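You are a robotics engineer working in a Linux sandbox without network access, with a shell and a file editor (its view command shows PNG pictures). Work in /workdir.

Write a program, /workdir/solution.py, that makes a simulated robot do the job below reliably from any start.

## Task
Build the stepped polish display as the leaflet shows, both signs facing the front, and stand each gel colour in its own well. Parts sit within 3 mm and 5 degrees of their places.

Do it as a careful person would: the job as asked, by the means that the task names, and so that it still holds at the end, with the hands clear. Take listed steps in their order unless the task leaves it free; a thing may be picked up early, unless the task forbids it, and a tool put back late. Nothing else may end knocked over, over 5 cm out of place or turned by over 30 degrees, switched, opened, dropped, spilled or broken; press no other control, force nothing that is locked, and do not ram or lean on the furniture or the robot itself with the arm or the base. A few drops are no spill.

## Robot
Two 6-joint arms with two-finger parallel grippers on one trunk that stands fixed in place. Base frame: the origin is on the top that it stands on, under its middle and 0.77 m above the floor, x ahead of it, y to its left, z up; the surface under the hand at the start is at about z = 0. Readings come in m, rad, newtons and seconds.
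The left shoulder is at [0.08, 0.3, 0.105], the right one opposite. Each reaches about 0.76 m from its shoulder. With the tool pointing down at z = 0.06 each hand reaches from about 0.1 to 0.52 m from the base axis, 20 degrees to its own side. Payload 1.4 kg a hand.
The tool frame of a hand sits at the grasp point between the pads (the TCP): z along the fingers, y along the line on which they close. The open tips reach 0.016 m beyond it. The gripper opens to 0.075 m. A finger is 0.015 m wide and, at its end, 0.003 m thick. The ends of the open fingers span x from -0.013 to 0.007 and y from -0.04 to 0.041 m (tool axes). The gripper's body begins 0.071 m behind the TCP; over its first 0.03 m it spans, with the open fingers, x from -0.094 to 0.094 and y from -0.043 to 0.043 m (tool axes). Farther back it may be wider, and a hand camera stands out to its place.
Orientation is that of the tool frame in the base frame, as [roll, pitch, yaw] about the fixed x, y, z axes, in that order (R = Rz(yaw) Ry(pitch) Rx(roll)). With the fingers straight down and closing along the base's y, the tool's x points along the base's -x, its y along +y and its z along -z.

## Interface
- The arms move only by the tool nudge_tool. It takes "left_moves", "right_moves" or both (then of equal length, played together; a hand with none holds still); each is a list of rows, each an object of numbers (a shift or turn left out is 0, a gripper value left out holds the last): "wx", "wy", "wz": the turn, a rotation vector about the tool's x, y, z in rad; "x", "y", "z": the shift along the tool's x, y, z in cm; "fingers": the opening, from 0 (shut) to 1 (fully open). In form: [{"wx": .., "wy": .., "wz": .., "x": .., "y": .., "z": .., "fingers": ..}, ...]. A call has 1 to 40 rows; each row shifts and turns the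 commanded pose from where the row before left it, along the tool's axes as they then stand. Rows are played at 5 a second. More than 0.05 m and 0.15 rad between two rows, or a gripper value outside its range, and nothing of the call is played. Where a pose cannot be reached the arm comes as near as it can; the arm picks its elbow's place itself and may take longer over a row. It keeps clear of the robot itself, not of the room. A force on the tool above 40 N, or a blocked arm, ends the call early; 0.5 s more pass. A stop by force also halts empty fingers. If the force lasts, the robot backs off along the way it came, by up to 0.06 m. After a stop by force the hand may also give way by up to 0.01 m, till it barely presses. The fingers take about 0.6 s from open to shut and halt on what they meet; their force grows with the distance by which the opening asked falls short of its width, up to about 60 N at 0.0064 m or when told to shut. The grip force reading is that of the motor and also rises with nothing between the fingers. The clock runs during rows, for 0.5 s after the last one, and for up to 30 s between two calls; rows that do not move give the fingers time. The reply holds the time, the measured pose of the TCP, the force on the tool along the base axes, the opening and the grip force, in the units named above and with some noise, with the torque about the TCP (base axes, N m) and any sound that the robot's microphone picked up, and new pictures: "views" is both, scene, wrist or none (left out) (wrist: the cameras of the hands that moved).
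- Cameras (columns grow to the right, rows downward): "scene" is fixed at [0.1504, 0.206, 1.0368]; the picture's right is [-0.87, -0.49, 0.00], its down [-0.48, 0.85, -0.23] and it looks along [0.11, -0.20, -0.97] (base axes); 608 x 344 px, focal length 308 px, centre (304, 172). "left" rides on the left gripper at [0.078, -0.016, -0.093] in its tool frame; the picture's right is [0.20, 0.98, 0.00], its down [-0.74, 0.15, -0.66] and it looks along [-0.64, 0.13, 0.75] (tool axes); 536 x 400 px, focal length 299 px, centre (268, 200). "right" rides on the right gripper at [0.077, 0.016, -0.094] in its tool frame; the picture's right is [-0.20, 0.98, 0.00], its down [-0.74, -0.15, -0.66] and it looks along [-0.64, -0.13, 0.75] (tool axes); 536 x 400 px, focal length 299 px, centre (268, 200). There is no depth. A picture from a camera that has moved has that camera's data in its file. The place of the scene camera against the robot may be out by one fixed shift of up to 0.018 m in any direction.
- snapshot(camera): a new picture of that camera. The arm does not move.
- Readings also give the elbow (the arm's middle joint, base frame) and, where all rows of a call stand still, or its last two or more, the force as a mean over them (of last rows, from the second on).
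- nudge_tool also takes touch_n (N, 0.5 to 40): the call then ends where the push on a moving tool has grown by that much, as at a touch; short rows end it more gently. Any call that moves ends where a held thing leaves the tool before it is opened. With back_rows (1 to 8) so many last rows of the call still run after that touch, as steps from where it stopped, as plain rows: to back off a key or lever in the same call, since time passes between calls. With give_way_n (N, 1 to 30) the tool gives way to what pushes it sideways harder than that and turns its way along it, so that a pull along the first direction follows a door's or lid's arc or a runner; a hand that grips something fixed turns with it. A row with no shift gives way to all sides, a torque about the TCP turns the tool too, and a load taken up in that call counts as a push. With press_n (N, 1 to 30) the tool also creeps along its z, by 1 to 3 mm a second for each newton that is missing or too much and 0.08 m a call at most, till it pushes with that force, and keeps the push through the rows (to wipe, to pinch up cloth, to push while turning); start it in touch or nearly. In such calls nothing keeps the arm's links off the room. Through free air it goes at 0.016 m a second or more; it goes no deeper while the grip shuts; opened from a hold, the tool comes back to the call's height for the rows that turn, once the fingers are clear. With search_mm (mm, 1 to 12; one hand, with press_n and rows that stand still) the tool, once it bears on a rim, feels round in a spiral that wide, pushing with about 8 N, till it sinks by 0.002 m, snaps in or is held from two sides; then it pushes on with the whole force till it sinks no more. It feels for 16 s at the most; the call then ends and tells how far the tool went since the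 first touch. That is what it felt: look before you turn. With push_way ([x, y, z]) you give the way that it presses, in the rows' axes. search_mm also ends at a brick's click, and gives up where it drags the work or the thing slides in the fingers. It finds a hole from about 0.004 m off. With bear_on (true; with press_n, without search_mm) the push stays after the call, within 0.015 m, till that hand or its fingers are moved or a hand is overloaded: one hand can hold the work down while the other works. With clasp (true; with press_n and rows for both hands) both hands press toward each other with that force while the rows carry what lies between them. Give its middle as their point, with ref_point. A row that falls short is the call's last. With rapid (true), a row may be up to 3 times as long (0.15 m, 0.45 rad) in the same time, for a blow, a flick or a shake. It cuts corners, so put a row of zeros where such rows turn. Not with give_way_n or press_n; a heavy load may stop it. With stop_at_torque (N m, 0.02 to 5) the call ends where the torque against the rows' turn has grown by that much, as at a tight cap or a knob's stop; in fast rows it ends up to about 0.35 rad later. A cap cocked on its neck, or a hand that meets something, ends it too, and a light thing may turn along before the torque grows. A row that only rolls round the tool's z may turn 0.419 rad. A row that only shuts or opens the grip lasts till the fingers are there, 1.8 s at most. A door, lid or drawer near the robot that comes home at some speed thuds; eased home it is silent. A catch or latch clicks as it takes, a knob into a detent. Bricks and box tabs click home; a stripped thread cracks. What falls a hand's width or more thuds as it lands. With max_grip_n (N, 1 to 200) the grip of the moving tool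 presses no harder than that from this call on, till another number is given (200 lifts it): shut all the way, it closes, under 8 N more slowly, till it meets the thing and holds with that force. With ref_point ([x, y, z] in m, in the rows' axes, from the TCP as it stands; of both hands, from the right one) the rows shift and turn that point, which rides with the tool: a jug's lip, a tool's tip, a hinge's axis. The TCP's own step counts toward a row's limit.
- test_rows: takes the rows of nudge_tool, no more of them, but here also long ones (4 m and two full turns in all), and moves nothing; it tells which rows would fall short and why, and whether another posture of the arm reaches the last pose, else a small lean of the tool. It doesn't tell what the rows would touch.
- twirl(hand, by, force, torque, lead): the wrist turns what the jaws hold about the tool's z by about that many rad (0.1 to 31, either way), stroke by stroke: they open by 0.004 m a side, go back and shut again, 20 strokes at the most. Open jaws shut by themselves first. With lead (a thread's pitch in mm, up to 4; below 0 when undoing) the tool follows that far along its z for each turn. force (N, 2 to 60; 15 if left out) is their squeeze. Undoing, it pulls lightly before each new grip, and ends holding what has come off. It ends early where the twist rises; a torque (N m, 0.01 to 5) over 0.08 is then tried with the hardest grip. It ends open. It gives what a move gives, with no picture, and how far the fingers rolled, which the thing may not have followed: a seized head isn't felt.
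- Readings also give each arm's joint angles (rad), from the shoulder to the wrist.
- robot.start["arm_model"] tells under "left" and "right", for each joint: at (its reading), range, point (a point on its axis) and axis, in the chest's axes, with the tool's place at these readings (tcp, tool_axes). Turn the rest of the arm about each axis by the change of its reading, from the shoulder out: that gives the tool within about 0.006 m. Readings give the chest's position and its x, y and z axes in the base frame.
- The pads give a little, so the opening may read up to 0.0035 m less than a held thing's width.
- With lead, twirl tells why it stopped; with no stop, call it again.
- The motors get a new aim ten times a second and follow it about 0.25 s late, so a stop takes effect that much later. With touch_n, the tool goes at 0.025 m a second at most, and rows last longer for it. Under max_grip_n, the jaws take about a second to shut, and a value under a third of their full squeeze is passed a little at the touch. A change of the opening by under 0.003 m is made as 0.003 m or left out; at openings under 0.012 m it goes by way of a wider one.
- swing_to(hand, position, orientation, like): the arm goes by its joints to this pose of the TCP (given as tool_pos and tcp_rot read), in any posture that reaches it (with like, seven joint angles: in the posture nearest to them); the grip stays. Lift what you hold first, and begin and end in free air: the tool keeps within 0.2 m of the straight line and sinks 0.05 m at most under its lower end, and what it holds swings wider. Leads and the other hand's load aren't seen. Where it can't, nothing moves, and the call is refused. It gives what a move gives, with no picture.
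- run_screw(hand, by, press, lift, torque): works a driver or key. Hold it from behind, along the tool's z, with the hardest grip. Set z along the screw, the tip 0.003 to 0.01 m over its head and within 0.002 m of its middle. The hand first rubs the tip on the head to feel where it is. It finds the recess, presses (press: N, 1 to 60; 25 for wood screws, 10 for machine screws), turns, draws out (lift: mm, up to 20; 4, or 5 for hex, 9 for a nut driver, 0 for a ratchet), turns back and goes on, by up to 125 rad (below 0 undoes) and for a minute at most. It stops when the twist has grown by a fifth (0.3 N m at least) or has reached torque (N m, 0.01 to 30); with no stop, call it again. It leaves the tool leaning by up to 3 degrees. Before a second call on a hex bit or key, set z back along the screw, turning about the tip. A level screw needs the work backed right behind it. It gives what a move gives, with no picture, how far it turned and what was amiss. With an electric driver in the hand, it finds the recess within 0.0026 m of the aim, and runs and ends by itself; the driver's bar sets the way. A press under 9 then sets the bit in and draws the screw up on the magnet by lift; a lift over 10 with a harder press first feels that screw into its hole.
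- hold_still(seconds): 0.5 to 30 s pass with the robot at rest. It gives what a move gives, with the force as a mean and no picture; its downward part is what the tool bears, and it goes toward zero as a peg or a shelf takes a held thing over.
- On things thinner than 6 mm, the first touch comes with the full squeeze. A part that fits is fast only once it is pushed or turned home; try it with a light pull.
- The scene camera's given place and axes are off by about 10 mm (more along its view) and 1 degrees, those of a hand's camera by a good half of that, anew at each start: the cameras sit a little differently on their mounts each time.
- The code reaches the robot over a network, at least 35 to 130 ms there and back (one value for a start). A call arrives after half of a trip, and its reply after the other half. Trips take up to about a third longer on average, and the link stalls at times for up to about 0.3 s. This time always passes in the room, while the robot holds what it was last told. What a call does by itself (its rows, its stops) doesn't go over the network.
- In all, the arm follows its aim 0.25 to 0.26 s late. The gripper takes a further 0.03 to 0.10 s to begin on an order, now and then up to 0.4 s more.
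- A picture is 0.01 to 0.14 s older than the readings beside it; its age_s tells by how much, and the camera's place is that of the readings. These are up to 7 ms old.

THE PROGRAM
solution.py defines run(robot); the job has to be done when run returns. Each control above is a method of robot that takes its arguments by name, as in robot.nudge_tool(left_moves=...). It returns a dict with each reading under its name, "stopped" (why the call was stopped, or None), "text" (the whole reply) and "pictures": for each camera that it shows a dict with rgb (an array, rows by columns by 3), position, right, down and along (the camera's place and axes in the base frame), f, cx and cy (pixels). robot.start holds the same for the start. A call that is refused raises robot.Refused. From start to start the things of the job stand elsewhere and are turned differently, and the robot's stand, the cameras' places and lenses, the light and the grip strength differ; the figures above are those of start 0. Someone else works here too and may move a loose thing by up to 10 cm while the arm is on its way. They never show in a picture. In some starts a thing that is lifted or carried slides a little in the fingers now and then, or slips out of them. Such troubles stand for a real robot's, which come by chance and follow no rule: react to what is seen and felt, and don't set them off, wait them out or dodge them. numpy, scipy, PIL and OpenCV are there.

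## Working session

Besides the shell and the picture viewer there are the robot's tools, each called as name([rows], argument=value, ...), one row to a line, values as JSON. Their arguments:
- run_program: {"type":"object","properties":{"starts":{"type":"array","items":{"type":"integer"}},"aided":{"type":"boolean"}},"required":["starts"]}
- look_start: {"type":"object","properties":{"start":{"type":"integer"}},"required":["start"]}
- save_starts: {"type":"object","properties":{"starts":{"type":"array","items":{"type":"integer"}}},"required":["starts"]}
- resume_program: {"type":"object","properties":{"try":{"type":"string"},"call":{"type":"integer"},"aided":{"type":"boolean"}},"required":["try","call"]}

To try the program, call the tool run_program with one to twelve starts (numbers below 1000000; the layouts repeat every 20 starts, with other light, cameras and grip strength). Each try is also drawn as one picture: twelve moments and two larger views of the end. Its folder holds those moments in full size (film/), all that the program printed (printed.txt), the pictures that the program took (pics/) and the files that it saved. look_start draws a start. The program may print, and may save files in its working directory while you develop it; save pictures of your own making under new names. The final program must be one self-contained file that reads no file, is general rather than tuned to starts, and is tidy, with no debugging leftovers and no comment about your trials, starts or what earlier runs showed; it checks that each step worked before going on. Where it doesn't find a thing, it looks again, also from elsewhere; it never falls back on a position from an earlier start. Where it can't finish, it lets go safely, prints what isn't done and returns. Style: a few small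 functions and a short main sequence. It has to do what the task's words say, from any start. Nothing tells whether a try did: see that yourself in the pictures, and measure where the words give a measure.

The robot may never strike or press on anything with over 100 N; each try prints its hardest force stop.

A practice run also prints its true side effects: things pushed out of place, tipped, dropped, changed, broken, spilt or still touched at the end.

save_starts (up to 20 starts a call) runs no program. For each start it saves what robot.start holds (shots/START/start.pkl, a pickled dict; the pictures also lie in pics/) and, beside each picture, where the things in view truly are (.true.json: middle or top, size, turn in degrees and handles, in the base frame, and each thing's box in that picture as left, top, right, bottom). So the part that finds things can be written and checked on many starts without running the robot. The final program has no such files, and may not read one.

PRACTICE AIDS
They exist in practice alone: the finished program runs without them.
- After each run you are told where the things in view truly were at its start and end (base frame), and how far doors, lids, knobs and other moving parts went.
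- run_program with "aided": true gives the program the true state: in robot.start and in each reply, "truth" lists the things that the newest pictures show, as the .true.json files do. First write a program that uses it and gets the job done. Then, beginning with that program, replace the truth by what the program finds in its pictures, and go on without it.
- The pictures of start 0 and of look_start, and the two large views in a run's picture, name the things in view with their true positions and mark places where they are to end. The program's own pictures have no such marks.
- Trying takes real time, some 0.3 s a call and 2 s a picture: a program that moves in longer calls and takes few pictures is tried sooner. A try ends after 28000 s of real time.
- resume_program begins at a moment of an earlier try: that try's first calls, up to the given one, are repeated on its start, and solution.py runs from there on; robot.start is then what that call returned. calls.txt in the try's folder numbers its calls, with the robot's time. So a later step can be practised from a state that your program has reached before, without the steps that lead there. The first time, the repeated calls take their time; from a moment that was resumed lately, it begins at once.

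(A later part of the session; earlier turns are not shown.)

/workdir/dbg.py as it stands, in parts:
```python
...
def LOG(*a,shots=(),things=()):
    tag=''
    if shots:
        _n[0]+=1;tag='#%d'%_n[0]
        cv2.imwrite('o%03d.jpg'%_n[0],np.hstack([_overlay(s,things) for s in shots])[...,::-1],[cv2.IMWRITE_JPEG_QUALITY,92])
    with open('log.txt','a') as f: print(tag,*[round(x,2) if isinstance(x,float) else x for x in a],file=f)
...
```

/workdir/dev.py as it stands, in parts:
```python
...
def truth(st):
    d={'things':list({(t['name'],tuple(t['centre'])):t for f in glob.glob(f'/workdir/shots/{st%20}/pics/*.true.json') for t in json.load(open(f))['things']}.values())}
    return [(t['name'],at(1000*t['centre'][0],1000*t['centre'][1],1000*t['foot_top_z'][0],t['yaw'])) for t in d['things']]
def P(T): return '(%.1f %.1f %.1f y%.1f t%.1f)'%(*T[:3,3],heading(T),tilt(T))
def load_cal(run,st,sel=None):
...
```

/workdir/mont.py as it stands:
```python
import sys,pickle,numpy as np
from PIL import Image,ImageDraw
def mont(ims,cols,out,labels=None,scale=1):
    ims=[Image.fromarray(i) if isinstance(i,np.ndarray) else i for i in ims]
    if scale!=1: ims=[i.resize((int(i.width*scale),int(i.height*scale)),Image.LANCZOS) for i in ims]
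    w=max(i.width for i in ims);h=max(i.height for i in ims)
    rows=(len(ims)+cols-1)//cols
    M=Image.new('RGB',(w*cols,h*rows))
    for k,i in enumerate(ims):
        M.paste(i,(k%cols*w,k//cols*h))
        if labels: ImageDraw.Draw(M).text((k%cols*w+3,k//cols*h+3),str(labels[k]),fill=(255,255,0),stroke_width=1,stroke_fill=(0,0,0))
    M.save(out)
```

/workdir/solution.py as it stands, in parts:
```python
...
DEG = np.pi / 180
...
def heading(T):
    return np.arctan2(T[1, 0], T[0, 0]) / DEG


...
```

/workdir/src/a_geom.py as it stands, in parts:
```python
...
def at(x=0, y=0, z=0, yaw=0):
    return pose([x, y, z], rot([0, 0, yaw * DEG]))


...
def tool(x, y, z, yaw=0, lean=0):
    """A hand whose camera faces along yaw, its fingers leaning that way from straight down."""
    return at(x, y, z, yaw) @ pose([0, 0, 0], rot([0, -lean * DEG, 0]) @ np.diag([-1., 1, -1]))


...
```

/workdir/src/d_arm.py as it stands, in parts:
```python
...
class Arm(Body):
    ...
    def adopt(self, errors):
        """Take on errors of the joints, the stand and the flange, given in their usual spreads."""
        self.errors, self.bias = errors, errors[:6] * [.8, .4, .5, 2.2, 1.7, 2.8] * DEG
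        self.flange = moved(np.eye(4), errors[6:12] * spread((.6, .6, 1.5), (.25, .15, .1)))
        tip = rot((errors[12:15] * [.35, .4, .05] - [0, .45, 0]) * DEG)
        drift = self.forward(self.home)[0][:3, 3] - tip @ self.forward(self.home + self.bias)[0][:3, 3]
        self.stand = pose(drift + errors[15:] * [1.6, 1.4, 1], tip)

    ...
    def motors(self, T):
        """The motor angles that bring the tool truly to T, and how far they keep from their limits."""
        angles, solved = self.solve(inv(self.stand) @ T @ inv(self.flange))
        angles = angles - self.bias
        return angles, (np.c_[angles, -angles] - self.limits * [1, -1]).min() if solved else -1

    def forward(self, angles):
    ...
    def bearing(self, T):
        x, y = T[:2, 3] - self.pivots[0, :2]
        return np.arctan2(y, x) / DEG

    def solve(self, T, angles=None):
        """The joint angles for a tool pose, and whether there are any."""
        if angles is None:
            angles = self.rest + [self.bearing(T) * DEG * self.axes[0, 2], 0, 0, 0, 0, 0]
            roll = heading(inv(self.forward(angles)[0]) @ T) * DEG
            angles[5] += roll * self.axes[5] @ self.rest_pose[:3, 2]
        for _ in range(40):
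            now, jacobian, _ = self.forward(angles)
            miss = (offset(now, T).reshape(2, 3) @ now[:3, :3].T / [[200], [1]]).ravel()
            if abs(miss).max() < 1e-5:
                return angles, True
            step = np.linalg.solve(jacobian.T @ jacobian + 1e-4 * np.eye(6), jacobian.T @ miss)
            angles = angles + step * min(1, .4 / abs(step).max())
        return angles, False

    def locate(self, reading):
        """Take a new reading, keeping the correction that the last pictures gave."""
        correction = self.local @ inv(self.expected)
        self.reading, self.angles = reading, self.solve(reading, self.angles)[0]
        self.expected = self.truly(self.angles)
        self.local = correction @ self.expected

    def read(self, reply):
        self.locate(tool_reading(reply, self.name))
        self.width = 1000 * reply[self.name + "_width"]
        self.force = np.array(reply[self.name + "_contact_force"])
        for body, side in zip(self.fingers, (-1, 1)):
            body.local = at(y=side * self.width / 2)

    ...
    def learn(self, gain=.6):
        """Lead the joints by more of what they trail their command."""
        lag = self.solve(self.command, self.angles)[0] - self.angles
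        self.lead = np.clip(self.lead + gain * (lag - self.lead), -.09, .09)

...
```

```bash
cd /workdir; cat runs/018*/log.txt 2>/dev/null | cut -c1-200 | head; cat > cal18.py <<'E'
exec(open('dev.py').read())
for st in map(int,sys.argv[2:]):
    arms,log,base=load_cal(int(sys.argv[1]),st,[0,1,2,3,4,5]);print(st,P(base),P(dict(truth(st))['display base']),flush=True)
E
export OMP_NUM_THREADS=1; (python3 cal18.py 18 101 102 104 105 & python3 cal18.py 18 106 108 109 113; wait)
```

```text
 TROUBLE left row 14 (row 14: joint 6 at its end (1 is at the shoulder); short by 0.002 m and 0.052 rad) (232.0 446.7 239.0 y92.0 t154.3) (267.9 304.4 221.6 y-91.6 t154.4)
 (270, 330, 230, 26, 80) the left arm did not get there: row 14 (row 14: joint 6 at its end (1 is at the shoulder); short by 0.002 m and 0.052 rad)
 TROUBLE left row 10 (row 10: joint 6 at its end (1 is at the shoulder); short by 0.003 m and 0.052 rad) (244.9 432.0 240.3 y84.7 t154.5) (238.5 289.1 216.6 y-139.6 t161.4)
 (230, 300, 215, 18, 0) the left arm did not get there: row 10 (row 10: joint 6 at its end (1 is at the shoulder); short by 0.003 m and 0.052 rad)
 TROUBLE left row 10 (row 10: joint 6 at its end (1 is at the shoulder); short by 0.002 m and 0.052 rad) (256.4 415.6 241.0 y77.5 t154.3) (234.0 286.2 203.7 y-148.7 t158.5)
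 TROUBLE left row 15 (row 15: joint 6 at its end (1 is at the shoulder); short by 0.003 m and 0.052 rad) (234.9 444.1 240.2 y90.3 t154.4) (267.7 304.4 221.5 y-91.6 t154.4)
 (270, 330, 230, 26, 80) the left arm did not get there: row 15 (row 15: joint 6 at its end (1 is at the shoulder); short by 0.003 m and 0.052 rad)
 TROUBLE left row 10 (row 10: joint 6 at its end (1 is at the shoulder); short by 0.002 m and 0.052 rad) (247.8 429.0 241.0 y83.1 t154.7) (237.0 289.5 216.4 y-143.6 t161.6)
 (230, 300, 215, 18, 0) the left arm did not get there: row 10 (row 10: joint 6 at its end (1 is at the shoulder); short by 0.002 m and 0.052 rad)
 TROUBLE left row 10 (row 10: joint 6 at its end (1 is at the shoulder); short by 0.003 m and 0.052 rad) (257.6 411.7 241.2 y76.0 t154.8) (233.9 285.9 203.7 y-148.9 t158.6)
Traceback (most recent call last):
  File "/workdir/cal18.py", line 3, in <module>
    arms,log,base=load_cal(int(sys.argv[1]),st,[0,1,2,3,4,5]);print(st,P(base),P(dict(truth(st))['display base']),flush=True)
                  ~~~~~~~~^^^^^^^^^^^^^^^^^^^^^^^^^^^^^^^^^^^
  File "<string>", line 21, in load_cal
FileNotFoundError: [Errno 2] No such file or directory: '/workdir/runs/018_start101/log.pkl'
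Traceback (most recent call last):
  File "/workdir/cal18.py", line 3, in <module>
    arms,log,base=load_cal(int(sys.argv[1]),st,[0,1,2,3,4,5]);print(st,P(base),P(dict(truth(st))['display base']),flush=True)
                  ~~~~~~~~^^^^^^^^^^^^^^^^^^^^^^^^^^^^^^^^^^^
  File "<string>", line 21, in load_cal
FileNotFoundError: [Errno 2] No such file or directory: '/workdir/runs/018_start106/log.pkl'
```

```bash
cd /workdir && cat > q2.py <<'E'
exec(open('dev.py').read())
arms,log,_=load_cal(8,0)
SIDE=((260,170,230,26,-105),(260,210,230,26,-70),(260,370,230,26,-105),(200,450,230,26,105),(270,330,230,26,80),(230,300,215,18,0))
def side(arm,x,y,z,lean,roll):
    T=at(x,arm.side*y,z);return tool(x,arm.side*y,z,arm.bearing(T),lean)@at(yaw=arm.side*roll)
for a in arms:
    a.adopt(np.zeros(18));print(a.limits.T)
    for v in SIDE: print(a.name,v,*a.motors(side(a,*v)))
E
python3 q2.py; grep -v snapshot runs/018_start101/calls.txt | tail -12
```

```text
[[-2.58 -1.54  0.03 -1.54  0.03 -2.06]
 [ 3.02  2.06  3.05  1.54  3.11  2.06]]
left (260, 170, 230, 26, -105) [ 0.31 -0.47  1.86  1.31  1.45  1.59] 0.22212204665752955
left (260, 210, 230, 26, -70) [ 0.17 -0.43  1.79  1.35  1.46  0.99] 0.18966783335967152
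left (260, 370, 230, 26, -105) [-0.64 -0.55  1.9   1.37  1.44  1.55] 0.16743977880508876
left (200, 450, 230, 26, 105) [-0.48 -0.57  1.9   1.39  1.72 -1.52] 0.1499648420406383
left (270, 330, 230, 26, 80) [ 0.14 -0.48  1.83  1.36  1.69 -1.14] 0.17502997199499482
left (230, 300, 215, 18, 0) [ 0.   -0.41  1.77  1.48  1.57 -0.  ] 0.05445376227143117
[[-2.58 -1.54  0.03 -1.54  0.03 -2.06]
 [ 3.02  2.06  3.05  1.54  3.11  2.06]]
right (260, 170, 230, 26, -105) [ 0.3  -0.47  1.86  1.31  1.45  1.59] 0.2221276187521608
right (260, 210, 230, 26, -70) [ 0.17 -0.43  1.79  1.35  1.46  0.99] 0.18967645192506044
right (260, 370, 230, 26, -105) [-0.65 -0.55  1.9   1.37  1.44  1.55] 0.16744378901355716
right (200, 450, 230, 26, 105) [-0.48 -0.57  1.9   1.39  1.72 -1.52] 0.1500063233441642
right (270, 330, 230, 26, 80) [ 0.14 -0.48  1.83  1.36  1.69 -1.14] 0.17506979649186016
right (230, 300, 215, 18, 0) [-0.   -0.41  1.77  1.48  1.57 -0.  ] 0.0545152697839113
18 21.3 s nudge_tool
21 28.4 s nudge_tool
22 32.7 s nudge_tool
25 34.9 s nudge_tool
28 38.9 s nudge_tool
31 47.4 s nudge_tool
34 51.4 s nudge_tool
35 52.2 s swing_to
38 55.2 s nudge_tool
39 56.0 s swing_to
42 59.1 s nudge_tool
43 59.9 s swing_to
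```

```bash
cd /workdir && python3 - <<'E'
s=open('src/d_arm.py').read()
s=s.replace('''    def solve(self, T, angles=None):
        """The joint angles for a tool pose, and whether there are any."""
        if angles is None:
            angles = self.rest + [self.bearing(T) * DEG * self.axes[0, 2], 0, 0, 0, 0, 0]
            roll = heading(inv(self.forward(angles)[0]) @ T) * DEG
            angles[5] += roll * self.axes[5] @ self.rest_pose[:3, 2]
''','''    def solve(self, T):
        """The joint angles for a tool pose, and whether there are any."""
        angles = self.rest + [self.bearing(T) * DEG * self.axes[0, 2], 0, 0, 0, 0, 0]
        angles[5] += heading(inv(self.forward(angles)[0]) @ T) * DEG * self.axes[5] @ self.rest_pose[:3, 2]
''')
s=s.replace("self.solve(reading, self.angles)","self.solve(reading)").replace("self.solve(self.command, self.angles)","self.solve(self.command)")
open('src/d_arm.py','w').write(s)
E
cat > build.sh <<'E'
#!/bin/bash
cat src/*.py dbg.py $1 > solution.py
cat >> solution.py <<'F'

_run=run
def run(robot):
    import traceback
    try: _run(robot)
    except BaseException as e: LOG('CRASH',traceback.format_exc()[-900:]);print('CRASH',str(e)[:100])
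F
python3 -c "exec(open('solution.py').read())"
E
chmod +x build.sh; ./build.sh ex9.py; grep -n "solve(" src/*.py | cut -c1-160
```

```text
src/c_vision.py:158:            state = state + np.linalg.solve(normal, gradient)
src/d_arm.py:35:        self.home = self.solve(tool(340, 300 * self.side, 70))[0]
src/d_arm.py:53:        angles, solved = self.solve(inv(self.stand) @ T @ inv(self.flange))
src/d_arm.py:71:    def solve(self, T):
src/d_arm.py:80:            step = np.linalg.solve(jacobian.T @ jacobian + 1e-4 * np.eye(6), jacobian.T @ miss)
src/d_arm.py:87:        self.reading, self.angles = reading, self.solve(reading)[0]
src/d_arm.py:104:        lag = self.solve(self.command)[0] - self.angles
src/d_arm.py:153:        return self.arc(self.solve(self.command)[0], *[self.motors(goal)[0] for goal in goals])
```

run_program(starts=[101])

```text
start 101: the program ran to its end; ended at 105 s after 76 calls; force stops 0; side effects: none; picture: runs/019_start101/film.png
truly, at the start (base frame, m): display base middle [0.22, -0.035, 0.008], turned 84.0 degrees; header sign middle [0.239, -0.575, 0.029], turned -165.0 degrees; price sign middle [0.38, 0.257, 0.022], turned -89.0 degrees; bottle shelf middle [0.175, 0.255, 0.02], turned -88.0 degrees; bottle shelf middle [0.248, 0.253, 0.02], turned -90.0 degrees; bottle shelf middle [0.321, 0.252, 0.02], turned -88.0 degrees; side panel middle [0.233, -0.524, 0.087], turned -75.0 degrees; side panel middle [0.22, -0.476, 0.087], turned -75.0 degrees; pink gel polish middle [0.307, -0.307, 0.04], turned -88.0 degrees; red gel polish middle [0.193, -0.37, 0.04], turned -88.0 degrees; orange gel polish middle [0.363, -0.247, 0.04], turned -88.0 degrees; yellow gel polish middle [0.249, -0.31, 0.04], turned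 -88.0 degrees; green gel polish middle [0.36, -0.375, 0.04], turned -15.0 degrees; teal gel polish middle [0.189, -0.254, 0.04], turned -88.0 degrees; blue gel polish middle [0.251, -0.368, 0.04], turned -88.0 degrees; purple gel polish middle [0.365, -0.305, 0.04], turned -88.0 degrees
truly, at the end (base frame, m): display base middle [0.22, -0.035, 0.008], turned 84.0 degrees; header sign middle [0.239, -0.575, 0.029], turned -165.0 degrees; price sign middle [0.38, 0.257, 0.022], turned -89.0 degrees; bottle shelf middle [0.175, 0.255, 0.02], turned -88.0 degrees; bottle shelf middle [0.248, 0.253, 0.02], turned -90.0 degrees; bottle shelf middle [0.321, 0.252, 0.02], turned -88.0 degrees; side panel middle [0.233, -0.524, 0.087], turned -75.0 degrees; side panel middle [0.22, -0.476, 0.087], turned -75.0 degrees; pink gel polish middle [0.307, -0.307, 0.04], turned -88.0 degrees; red gel polish middle [0.193, -0.37, 0.04], turned -88.0 degrees; orange gel polish middle [0.363, -0.247, 0.04], turned -88.0 degrees; yellow gel polish middle [0.249, -0.31, 0.04], turned -88.0 degrees; green gel polish middle [0.36, -0.375, 0.04], turned -15.0 degrees; teal gel polish middle [0.189, -0.254, 0.04], turned -88.0 degrees; blue gel polish middle [0.251, -0.368, 0.04], turned -88.0 degrees; purple gel polish middle [0.365, -0.305, 0.04], turned -88.0 degrees
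```

run_program(starts=[102,104,106,108,109,113])

```text
start 102: the program ran to its end; ended at 102 s after 74 calls; force stops 0; side effects: none; picture: runs/020_start102/film.png
truly, at the start (base frame, m): display base middle [0.289, 0.034, 0.008], turned -88.0 degrees; header sign middle [0.237, -0.473, 0.029], turned 179.0 degrees; price sign middle [0.379, 0.34, 0.022], turned -94.0 degrees; bottle shelf middle [0.175, 0.358, 0.02], turned -93.0 degrees; bottle shelf middle [0.248, 0.35, 0.02], turned -95.0 degrees; bottle shelf middle [0.32, 0.341, 0.02], turned -94.0 degrees; side panel middle [0.245, -0.423, 0.087], turned -91.0 degrees; pink gel polish middle [0.304, -0.214, 0.04], turned -90.0 degrees; red gel polish middle [0.188, -0.272, 0.04], turned -90.0 degrees; orange gel polish middle [0.377, -0.16, 0.04], turned 147.0 degrees; yellow gel polish middle [0.246, -0.214, 0.04], turned -90.0 degrees; green gel polish middle [0.362, -0.272, 0.04], turned -90.0 degrees; teal gel polish middle [0.188, -0.156, 0.04], turned -90.0 degrees; blue gel polish middle [0.246, -0.272, 0.04], turned -90.0 degrees; purple gel polish middle [0.362, -0.214, 0.04], turned -90.0 degrees; white gel polish middle [0.246, -0.156, 0.04], turned -90.0 degrees
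truly, at the end (base frame, m): display base middle [0.289, 0.034, 0.008], turned -88.0 degrees; header sign middle [0.237, -0.473, 0.029], turned 179.0 degrees; price sign middle [0.379, 0.34, 0.022], turned -94.0 degrees; bottle shelf middle [0.175, 0.358, 0.02], turned -93.0 degrees; bottle shelf middle [0.248, 0.35, 0.02], turned -95.0 degrees; bottle shelf middle [0.32, 0.341, 0.02], turned -94.0 degrees; side panel middle [0.245, -0.423, 0.087], turned -91.0 degrees; side panel middle [0.246, -0.373, 0.087], turned -91.0 degrees; pink gel polish middle [0.304, -0.214, 0.04], turned -90.0 degrees; red gel polish middle [0.188, -0.272, 0.04], turned -90.0 degrees; orange gel polish middle [0.377, -0.16, 0.04], turned 147.0 degrees; yellow gel polish middle [0.246, -0.214, 0.04], turned -90.0 degrees; green gel polish middle [0.362, -0.272, 0.04], turned -90.0 degrees; teal gel polish middle [0.188, -0.156, 0.04], turned -90.0 degrees; blue gel polish middle [0.246, -0.272, 0.04], turned -90.0 degrees; purple gel polish middle [0.362, -0.214, 0.04], turned -90.0 degrees

start 104: the program ran to its end; ended at 108 s after 77 calls; force stops 0; side effects: none; picture: runs/020_start104/film.png
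truly, at the start (base frame, m): display base middle [0.252, -0.009, 0.008], turned -162.0 degrees; header sign middle [0.335, -0.5, 0.029], turned 179.0 degrees; price sign middle [0.43, 0.291, 0.022], turned -88.0 degrees; bottle shelf middle [0.225, 0.287, 0.02], turned -87.0 degrees; bottle shelf middle [0.298, 0.286, 0.02], turned -89.0 degrees; bottle shelf middle [0.365, 0.349, 0.02], turned -89.0 degrees; side panel middle [0.344, -0.45, 0.087], turned -91.0 degrees; side panel middle [0.345, -0.4, 0.087], turned -91.0 degrees; pink gel polish middle [0.354, -0.264, 0.04], turned -90.0 degrees; red gel polish middle [0.238, -0.322, 0.04], turned -90.0 degrees; orange gel polish middle [0.412, -0.206, 0.04], turned -90.0 degrees; yellow gel polish middle [0.296, -0.264, 0.04], turned -90.0 degrees; green gel polish middle [0.412, -0.322, 0.04], turned -90.0 degrees; teal gel polish middle [0.25, -0.198, 0.04], turned 158.0 degrees; blue gel polish middle [0.296, -0.322, 0.04], turned -90.0 degrees; purple gel polish middle [0.412, -0.264, 0.04], turned -90.0 degrees
truly, at the end (base frame, m): display base middle [0.252, -0.009, 0.008], turned -162.0 degrees; header sign middle [0.335, -0.5, 0.029], turned 179.0 degrees; price sign middle [0.43, 0.291, 0.022], turned -88.0 degrees; bottle shelf middle [0.225, 0.287, 0.02], turned -87.0 degrees; bottle shelf middle [0.298, 0.286, 0.02], turned -89.0 degrees; bottle shelf middle [0.365, 0.349, 0.02], turned -89.0 degrees; side panel middle [0.344, -0.45, 0.087], turned -91.0 degrees; side panel middle [0.345, -0.4, 0.087], turned -91.0 degrees; pink gel polish middle [0.354, -0.264, 0.04], turned -90.0 degrees; red gel polish middle [0.238, -0.322, 0.04], turned -90.0 degrees; orange gel polish middle [0.412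, -0.206, 0.04], turned -90.0 degrees; yellow gel polish middle [0.296, -0.264, 0.04], turned -90.0 degrees; green gel polish middle [0.412, -0.322, 0.04], turned -90.0 degrees; teal gel polish middle [0.25, -0.198, 0.04], turned 158.0 degrees; blue gel polish middle [0.296, -0.322, 0.04], turned -90.0 degrees; purple gel polish middle [0.412, -0.264, 0.04], turned -90.0 degrees

start 106: the program ran to its end; ended at 102 s after 75 calls; force stops 0; side effects: none; picture: runs/020_start106/film.png
truly, at the start (base frame, m): display base middle [0.219, 0.047, 0.008], turned -70.0 degrees; header sign middle [0.268, -0.481, 0.029], turned -166.0 degrees; price sign middle [0.381, 0.356, 0.022], turned -86.0 degrees; bottle shelf middle [0.176, 0.345, 0.02], turned -85.0 degrees; bottle shelf middle [0.249, 0.347, 0.02], turned -87.0 degrees; bottle shelf middle [0.322, 0.349, 0.02], turned -86.0 degrees; side panel middle [0.264, -0.43, 0.087], turned -76.0 degrees; side panel middle [0.252, -0.382, 0.087], turned -76.0 degrees; pink gel polish middle [0.304, -0.214, 0.04], turned -90.0 degrees; red gel polish middle [0.188, -0.272, 0.04], turned -90.0 degrees; orange gel polish middle [0.362, -0.156, 0.04], turned -90.0 degrees; yellow gel polish middle [0.246, -0.214, 0.04], turned -90.0 degrees; green gel polish middle [0.354, -0.27, 0.04], turned -86.0 degrees; teal gel polish middle [0.188, -0.156, 0.04], turned -90.0 degrees; blue gel polish middle [0.246, -0.272, 0.04], turned -90.0 degrees; purple gel polish middle [0.347, -0.207, 0.04], turned 171.0 degrees
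truly, at the end (base frame, m): display base middle [0.219, 0.047, 0.008], turned -70.0 degrees; header sign middle [0.268, -0.481, 0.029], turned -166.0 degrees; price sign middle [0.381, 0.356, 0.022], turned -86.0 degrees; bottle shelf middle [0.176, 0.345, 0.02], turned -85.0 degrees; bottle shelf middle [0.249, 0.347, 0.02], turned -87.0 degrees; bottle shelf middle [0.322, 0.349, 0.02], turned -86.0 degrees; side panel middle [0.264, -0.43, 0.087], turned -76.0 degrees; side panel middle [0.252, -0.382, 0.087], turned -76.0 degrees; pink gel polish middle [0.304, -0.214, 0.04], turned -90.0 degrees; red gel polish middle [0.188, -0.272, 0.04], turned -90.0 degrees; orange gel polish middle [0.362, -0.156, 0.04], turned -90.0 degrees; yellow gel polish middle [0.246, -0.214, 0.04], turned -90.0 degrees; green gel polish middle [0.354, -0.27, 0.04], turned -86.0 degrees; teal gel polish middle [0.188, -0.156, 0.04], turned -90.0 degrees; blue gel polish middle [0.246, -0.272, 0.04], turned -90.0 degrees; purple gel polish middle [0.347, -0.207, 0.04], turned 171.0 degrees

start 108: the program ran to its end; ended at 105 s after 76 calls; force stops 0; side effects: none; picture: runs/020_start108/film.png
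truly, at the start (base frame, m): display base middle [0.3, 0.067, 0.008], turned -1.0 degrees; header sign middle [0.347, -0.464, 0.029], turned -178.0 degrees; price sign middle [0.434, 0.339, 0.022], turned -94.0 degrees; bottle shelf middle [0.23, 0.357, 0.02], turned -93.0 degrees; bottle shelf middle [0.302, 0.349, 0.02], turned -95.0 degrees; bottle shelf middle [0.375, 0.341, 0.02], turned -94.0 degrees; side panel middle [0.353, -0.414, 0.087], turned -88.0 degrees; side panel middle [0.351, -0.374, 0.086], turned -88.0 degrees; pink gel polish middle [0.365, -0.211, 0.04], turned -90.0 degrees; red gel polish middle [0.249, -0.269, 0.04], turned -90.0 degrees; orange gel polish middle [0.422, -0.153, 0.04], turned -90.0 degrees; yellow gel polish middle [0.307, -0.224, 0.04], turned 107.0 degrees; green gel polish middle [0.423, -0.269, 0.04], turned -90.0 degrees; teal gel polish middle [0.248, -0.153, 0.04], turned -90.0 degrees; blue gel polish middle [0.307, -0.269, 0.04], turned -90.0 degrees; purple gel polish middle [0.422, -0.211, 0.04], turned -90.0 degrees
truly, at the end (base frame, m): display base middle [0.3, 0.067, 0.008], turned -1.0 degrees; header sign middle [0.347, -0.464, 0.029], turned -178.0 degrees; price sign middle [0.434, 0.339, 0.022], turned -94.0 degrees; bottle shelf middle [0.23, 0.357, 0.02], turned -93.0 degrees; bottle shelf middle [0.302, 0.349, 0.02], turned -95.0 degrees; bottle shelf middle [0.375, 0.341, 0.02], turned -94.0 degrees; side panel middle [0.353, -0.414, 0.087], turned -88.0 degrees; side panel middle [0.351, -0.374, 0.086], turned -88.0 degrees; pink gel polish middle [0.365, -0.211, 0.04], turned -90.0 degrees; red gel polish middle [0.249, -0.269, 0.04], turned -90.0 degrees; orange gel polish middle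 [0.422, -0.153, 0.04], turned -90.0 degrees; yellow gel polish middle [0.307, -0.224, 0.04], turned 107.0 degrees; green gel polish middle [0.423, -0.269, 0.04], turned -90.0 degrees; teal gel polish middle [0.248, -0.153, 0.04], turned -90.0 degrees; blue gel polish middle [0.307, -0.269, 0.04], turned -90.0 degrees; purple gel polish middle [0.422, -0.211, 0.04], turned -90.0 degrees

start 109: the program ran to its end; ended at 104 s after 74 calls; force stops 0; side effects: none; picture: runs/020_start109/film.png
truly, at the start (base frame, m): display base middle [0.333, 0.062, 0.008], turned 5.0 degrees; header sign middle [0.281, -0.471, 0.029], turned -170.0 degrees; price sign middle [0.439, 0.325, 0.022], turned -94.0 degrees; bottle shelf middle [0.235, 0.342, 0.02], turned -93.0 degrees; bottle shelf middle [0.317, 0.309, 0.02], turned 89.0 degrees; bottle shelf middle [0.38, 0.326, 0.02], turned -93.0 degrees; side panel middle [0.281, -0.42, 0.087], turned -80.0 degrees; side panel middle [0.273, -0.371, 0.087], turned -80.0 degrees; pink gel polish middle [0.354, -0.214, 0.04], turned -90.0 degrees; red gel polish middle [0.238, -0.272, 0.04], turned -90.0 degrees; orange gel polish middle [0.412, -0.156, 0.04], turned -90.0 degrees; yellow gel polish middle [0.296, -0.214, 0.04], turned -90.0 degrees; green gel polish middle [0.412, -0.272, 0.04], turned -90.0 degrees; teal gel polish middle [0.225, -0.153, 0.04], turned -152.0 degrees; blue gel polish middle [0.296, -0.272, 0.04], turned -90.0 degrees; purple gel polish middle [0.428, -0.224, 0.04], turned 80.0 degrees
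truly, at the end (base frame, m): display base middle [0.333, 0.062, 0.008], turned 5.0 degrees; header sign middle [0.281, -0.471, 0.029], turned -170.0 degrees; price sign middle [0.439, 0.325, 0.022], turned -94.0 degrees; bottle shelf middle [0.235, 0.342, 0.02], turned -93.0 degrees; bottle shelf middle [0.317, 0.309, 0.02], turned 89.0 degrees; bottle shelf middle [0.38, 0.326, 0.02], turned -93.0 degrees; side panel middle [0.281, -0.42, 0.087], turned -80.0 degrees; side panel middle [0.273, -0.371, 0.087], turned -80.0 degrees; pink gel polish middle [0.354, -0.214, 0.04], turned -90.0 degrees; red gel polish middle [0.238, -0.272, 0.04], turned -90.0 degrees; orange gel polish middle [0.412, -0.156, 0.04], turned -90.0 degrees; yellow gel polish middle [0.296, -0.214, 0.04], turned -90.0 degrees; green gel polish middle [0.412, -0.272, 0.04], turned -90.0 degrees; teal gel polish middle [0.225, -0.153, 0.04], turned -152.0 degrees; blue gel polish middle [0.296, -0.272, 0.04], turned -90.0 degrees; purple gel polish middle [0.428, -0.224, 0.04], turned 80.0 degrees

start 113: the program ran to its end; ended at 105 s after 77 calls; force stops 0; side effects: none; picture: runs/020_start113/film.png
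truly, at the start (base frame, m): display base middle [0.278, -0.051, 0.008], turned -85.0 degrees; header sign middle [0.257, -0.548, 0.029], turned -179.0 degrees; price sign middle [0.432, 0.225, 0.022], turned -93.0 degrees; bottle shelf middle [0.227, 0.237, 0.02], turned -92.0 degrees; bottle shelf middle [0.3, 0.231, 0.02], turned -94.0 degrees; bottle shelf middle [0.373, 0.224, 0.02], turned -92.0 degrees; side panel middle [0.264, -0.498, 0.087], turned -89.0 degrees; side panel middle [0.263, -0.448, 0.087], turned -89.0 degrees; pink gel polish middle [0.354, -0.314, 0.04], turned -90.0 degrees; red gel polish middle [0.224, -0.372, 0.04], turned 125.0 degrees; orange gel polish middle [0.404, -0.237, 0.04], turned 112.0 degrees; yellow gel polish middle [0.296, -0.314, 0.04], turned -90.0 degrees; green gel polish middle [0.412, -0.372, 0.04], turned -90.0 degrees; teal gel polish middle [0.238, -0.256, 0.04], turned -90.0 degrees; blue gel polish middle [0.296, -0.372, 0.04], turned -90.0 degrees; purple gel polish middle [0.412, -0.314, 0.04], turned -90.0 degrees
truly, at the end (base frame, m): display base middle [0.278, -0.051, 0.008], turned -85.0 degrees; header sign middle [0.257, -0.548, 0.029], turned -179.0 degrees; price sign middle [0.432, 0.225, 0.022], turned -93.0 degrees; bottle shelf middle [0.227, 0.237, 0.02], turned -92.0 degrees; bottle shelf middle [0.3, 0.231, 0.02], turned -94.0 degrees; bottle shelf middle [0.373, 0.224, 0.02], turned -92.0 degrees; side panel middle [0.264, -0.498, 0.087], turned -89.0 degrees; side panel middle [0.263, -0.448, 0.087], turned -89.0 degrees; pink gel polish middle [0.354, -0.314, 0.04], turned -90.0 degrees; red gel polish middle [0.224, -0.372, 0.04], turned 125.0 degrees; orange gel polish middle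 [0.404, -0.237, 0.04], turned 112.0 degrees; yellow gel polish middle [0.296, -0.314, 0.04], turned -90.0 degrees; green gel polish middle [0.412, -0.372, 0.04], turned -90.0 degrees; teal gel polish middle [0.238, -0.256, 0.04], turned -90.0 degrees; blue gel polish middle [0.296, -0.372, 0.04], turned -90.0 degrees; purple gel polish middle [0.412, -0.314, 0.04], turned -90.0 degrees
```

```bash
cd /workdir && mv runs/019_start101 runs/020_start101; cat runs/020*/log.txt 2>/dev/null | cut -c1-200 | head; export OMP_NUM_THREADS=1; (python3 cal18.py 20 101 102 104  & python3 cal18.py 20 106 108 109 113; wait); python3 - <<'E'
exec(open('dev.py').read())
arms,log,base=load_cal(20,108)
mont([p['rgb'] for p in log['right'][6:]]+[p['rgb'] for p in log['left'][6:9]],3,'v/m.png',scale=1)
E
```

```text
101 (222.0 -35.9 0.0 y84.4 t0.0) (220.0 -35.0 0.0 y84.0 t0.0)
106 (220.2 47.0 0.0 y-69.9 t0.0) (219.0 47.0 0.0 y-70.0 t0.0)
102 (289.4 34.1 0.0 y-88.2 t0.0) (289.0 34.0 0.0 y-88.0 t0.0)
108 (300.0 65.6 0.0 y-1.2 t0.0) (300.0 67.0 0.0 y-1.0 t0.0)
104 (251.8 -9.9 0.0 y-162.0 t0.0) (252.0 -9.0 0.0 y-162.0 t0.0)
109 (333.8 62.0 0.0 y5.0 t0.0) (333.0 62.0 0.0 y5.0 t0.0)
113 (278.8 -50.4 0.0 y-85.5 t0.0) (278.0 -51.0 0.0 y-85.0 t0.0)
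```

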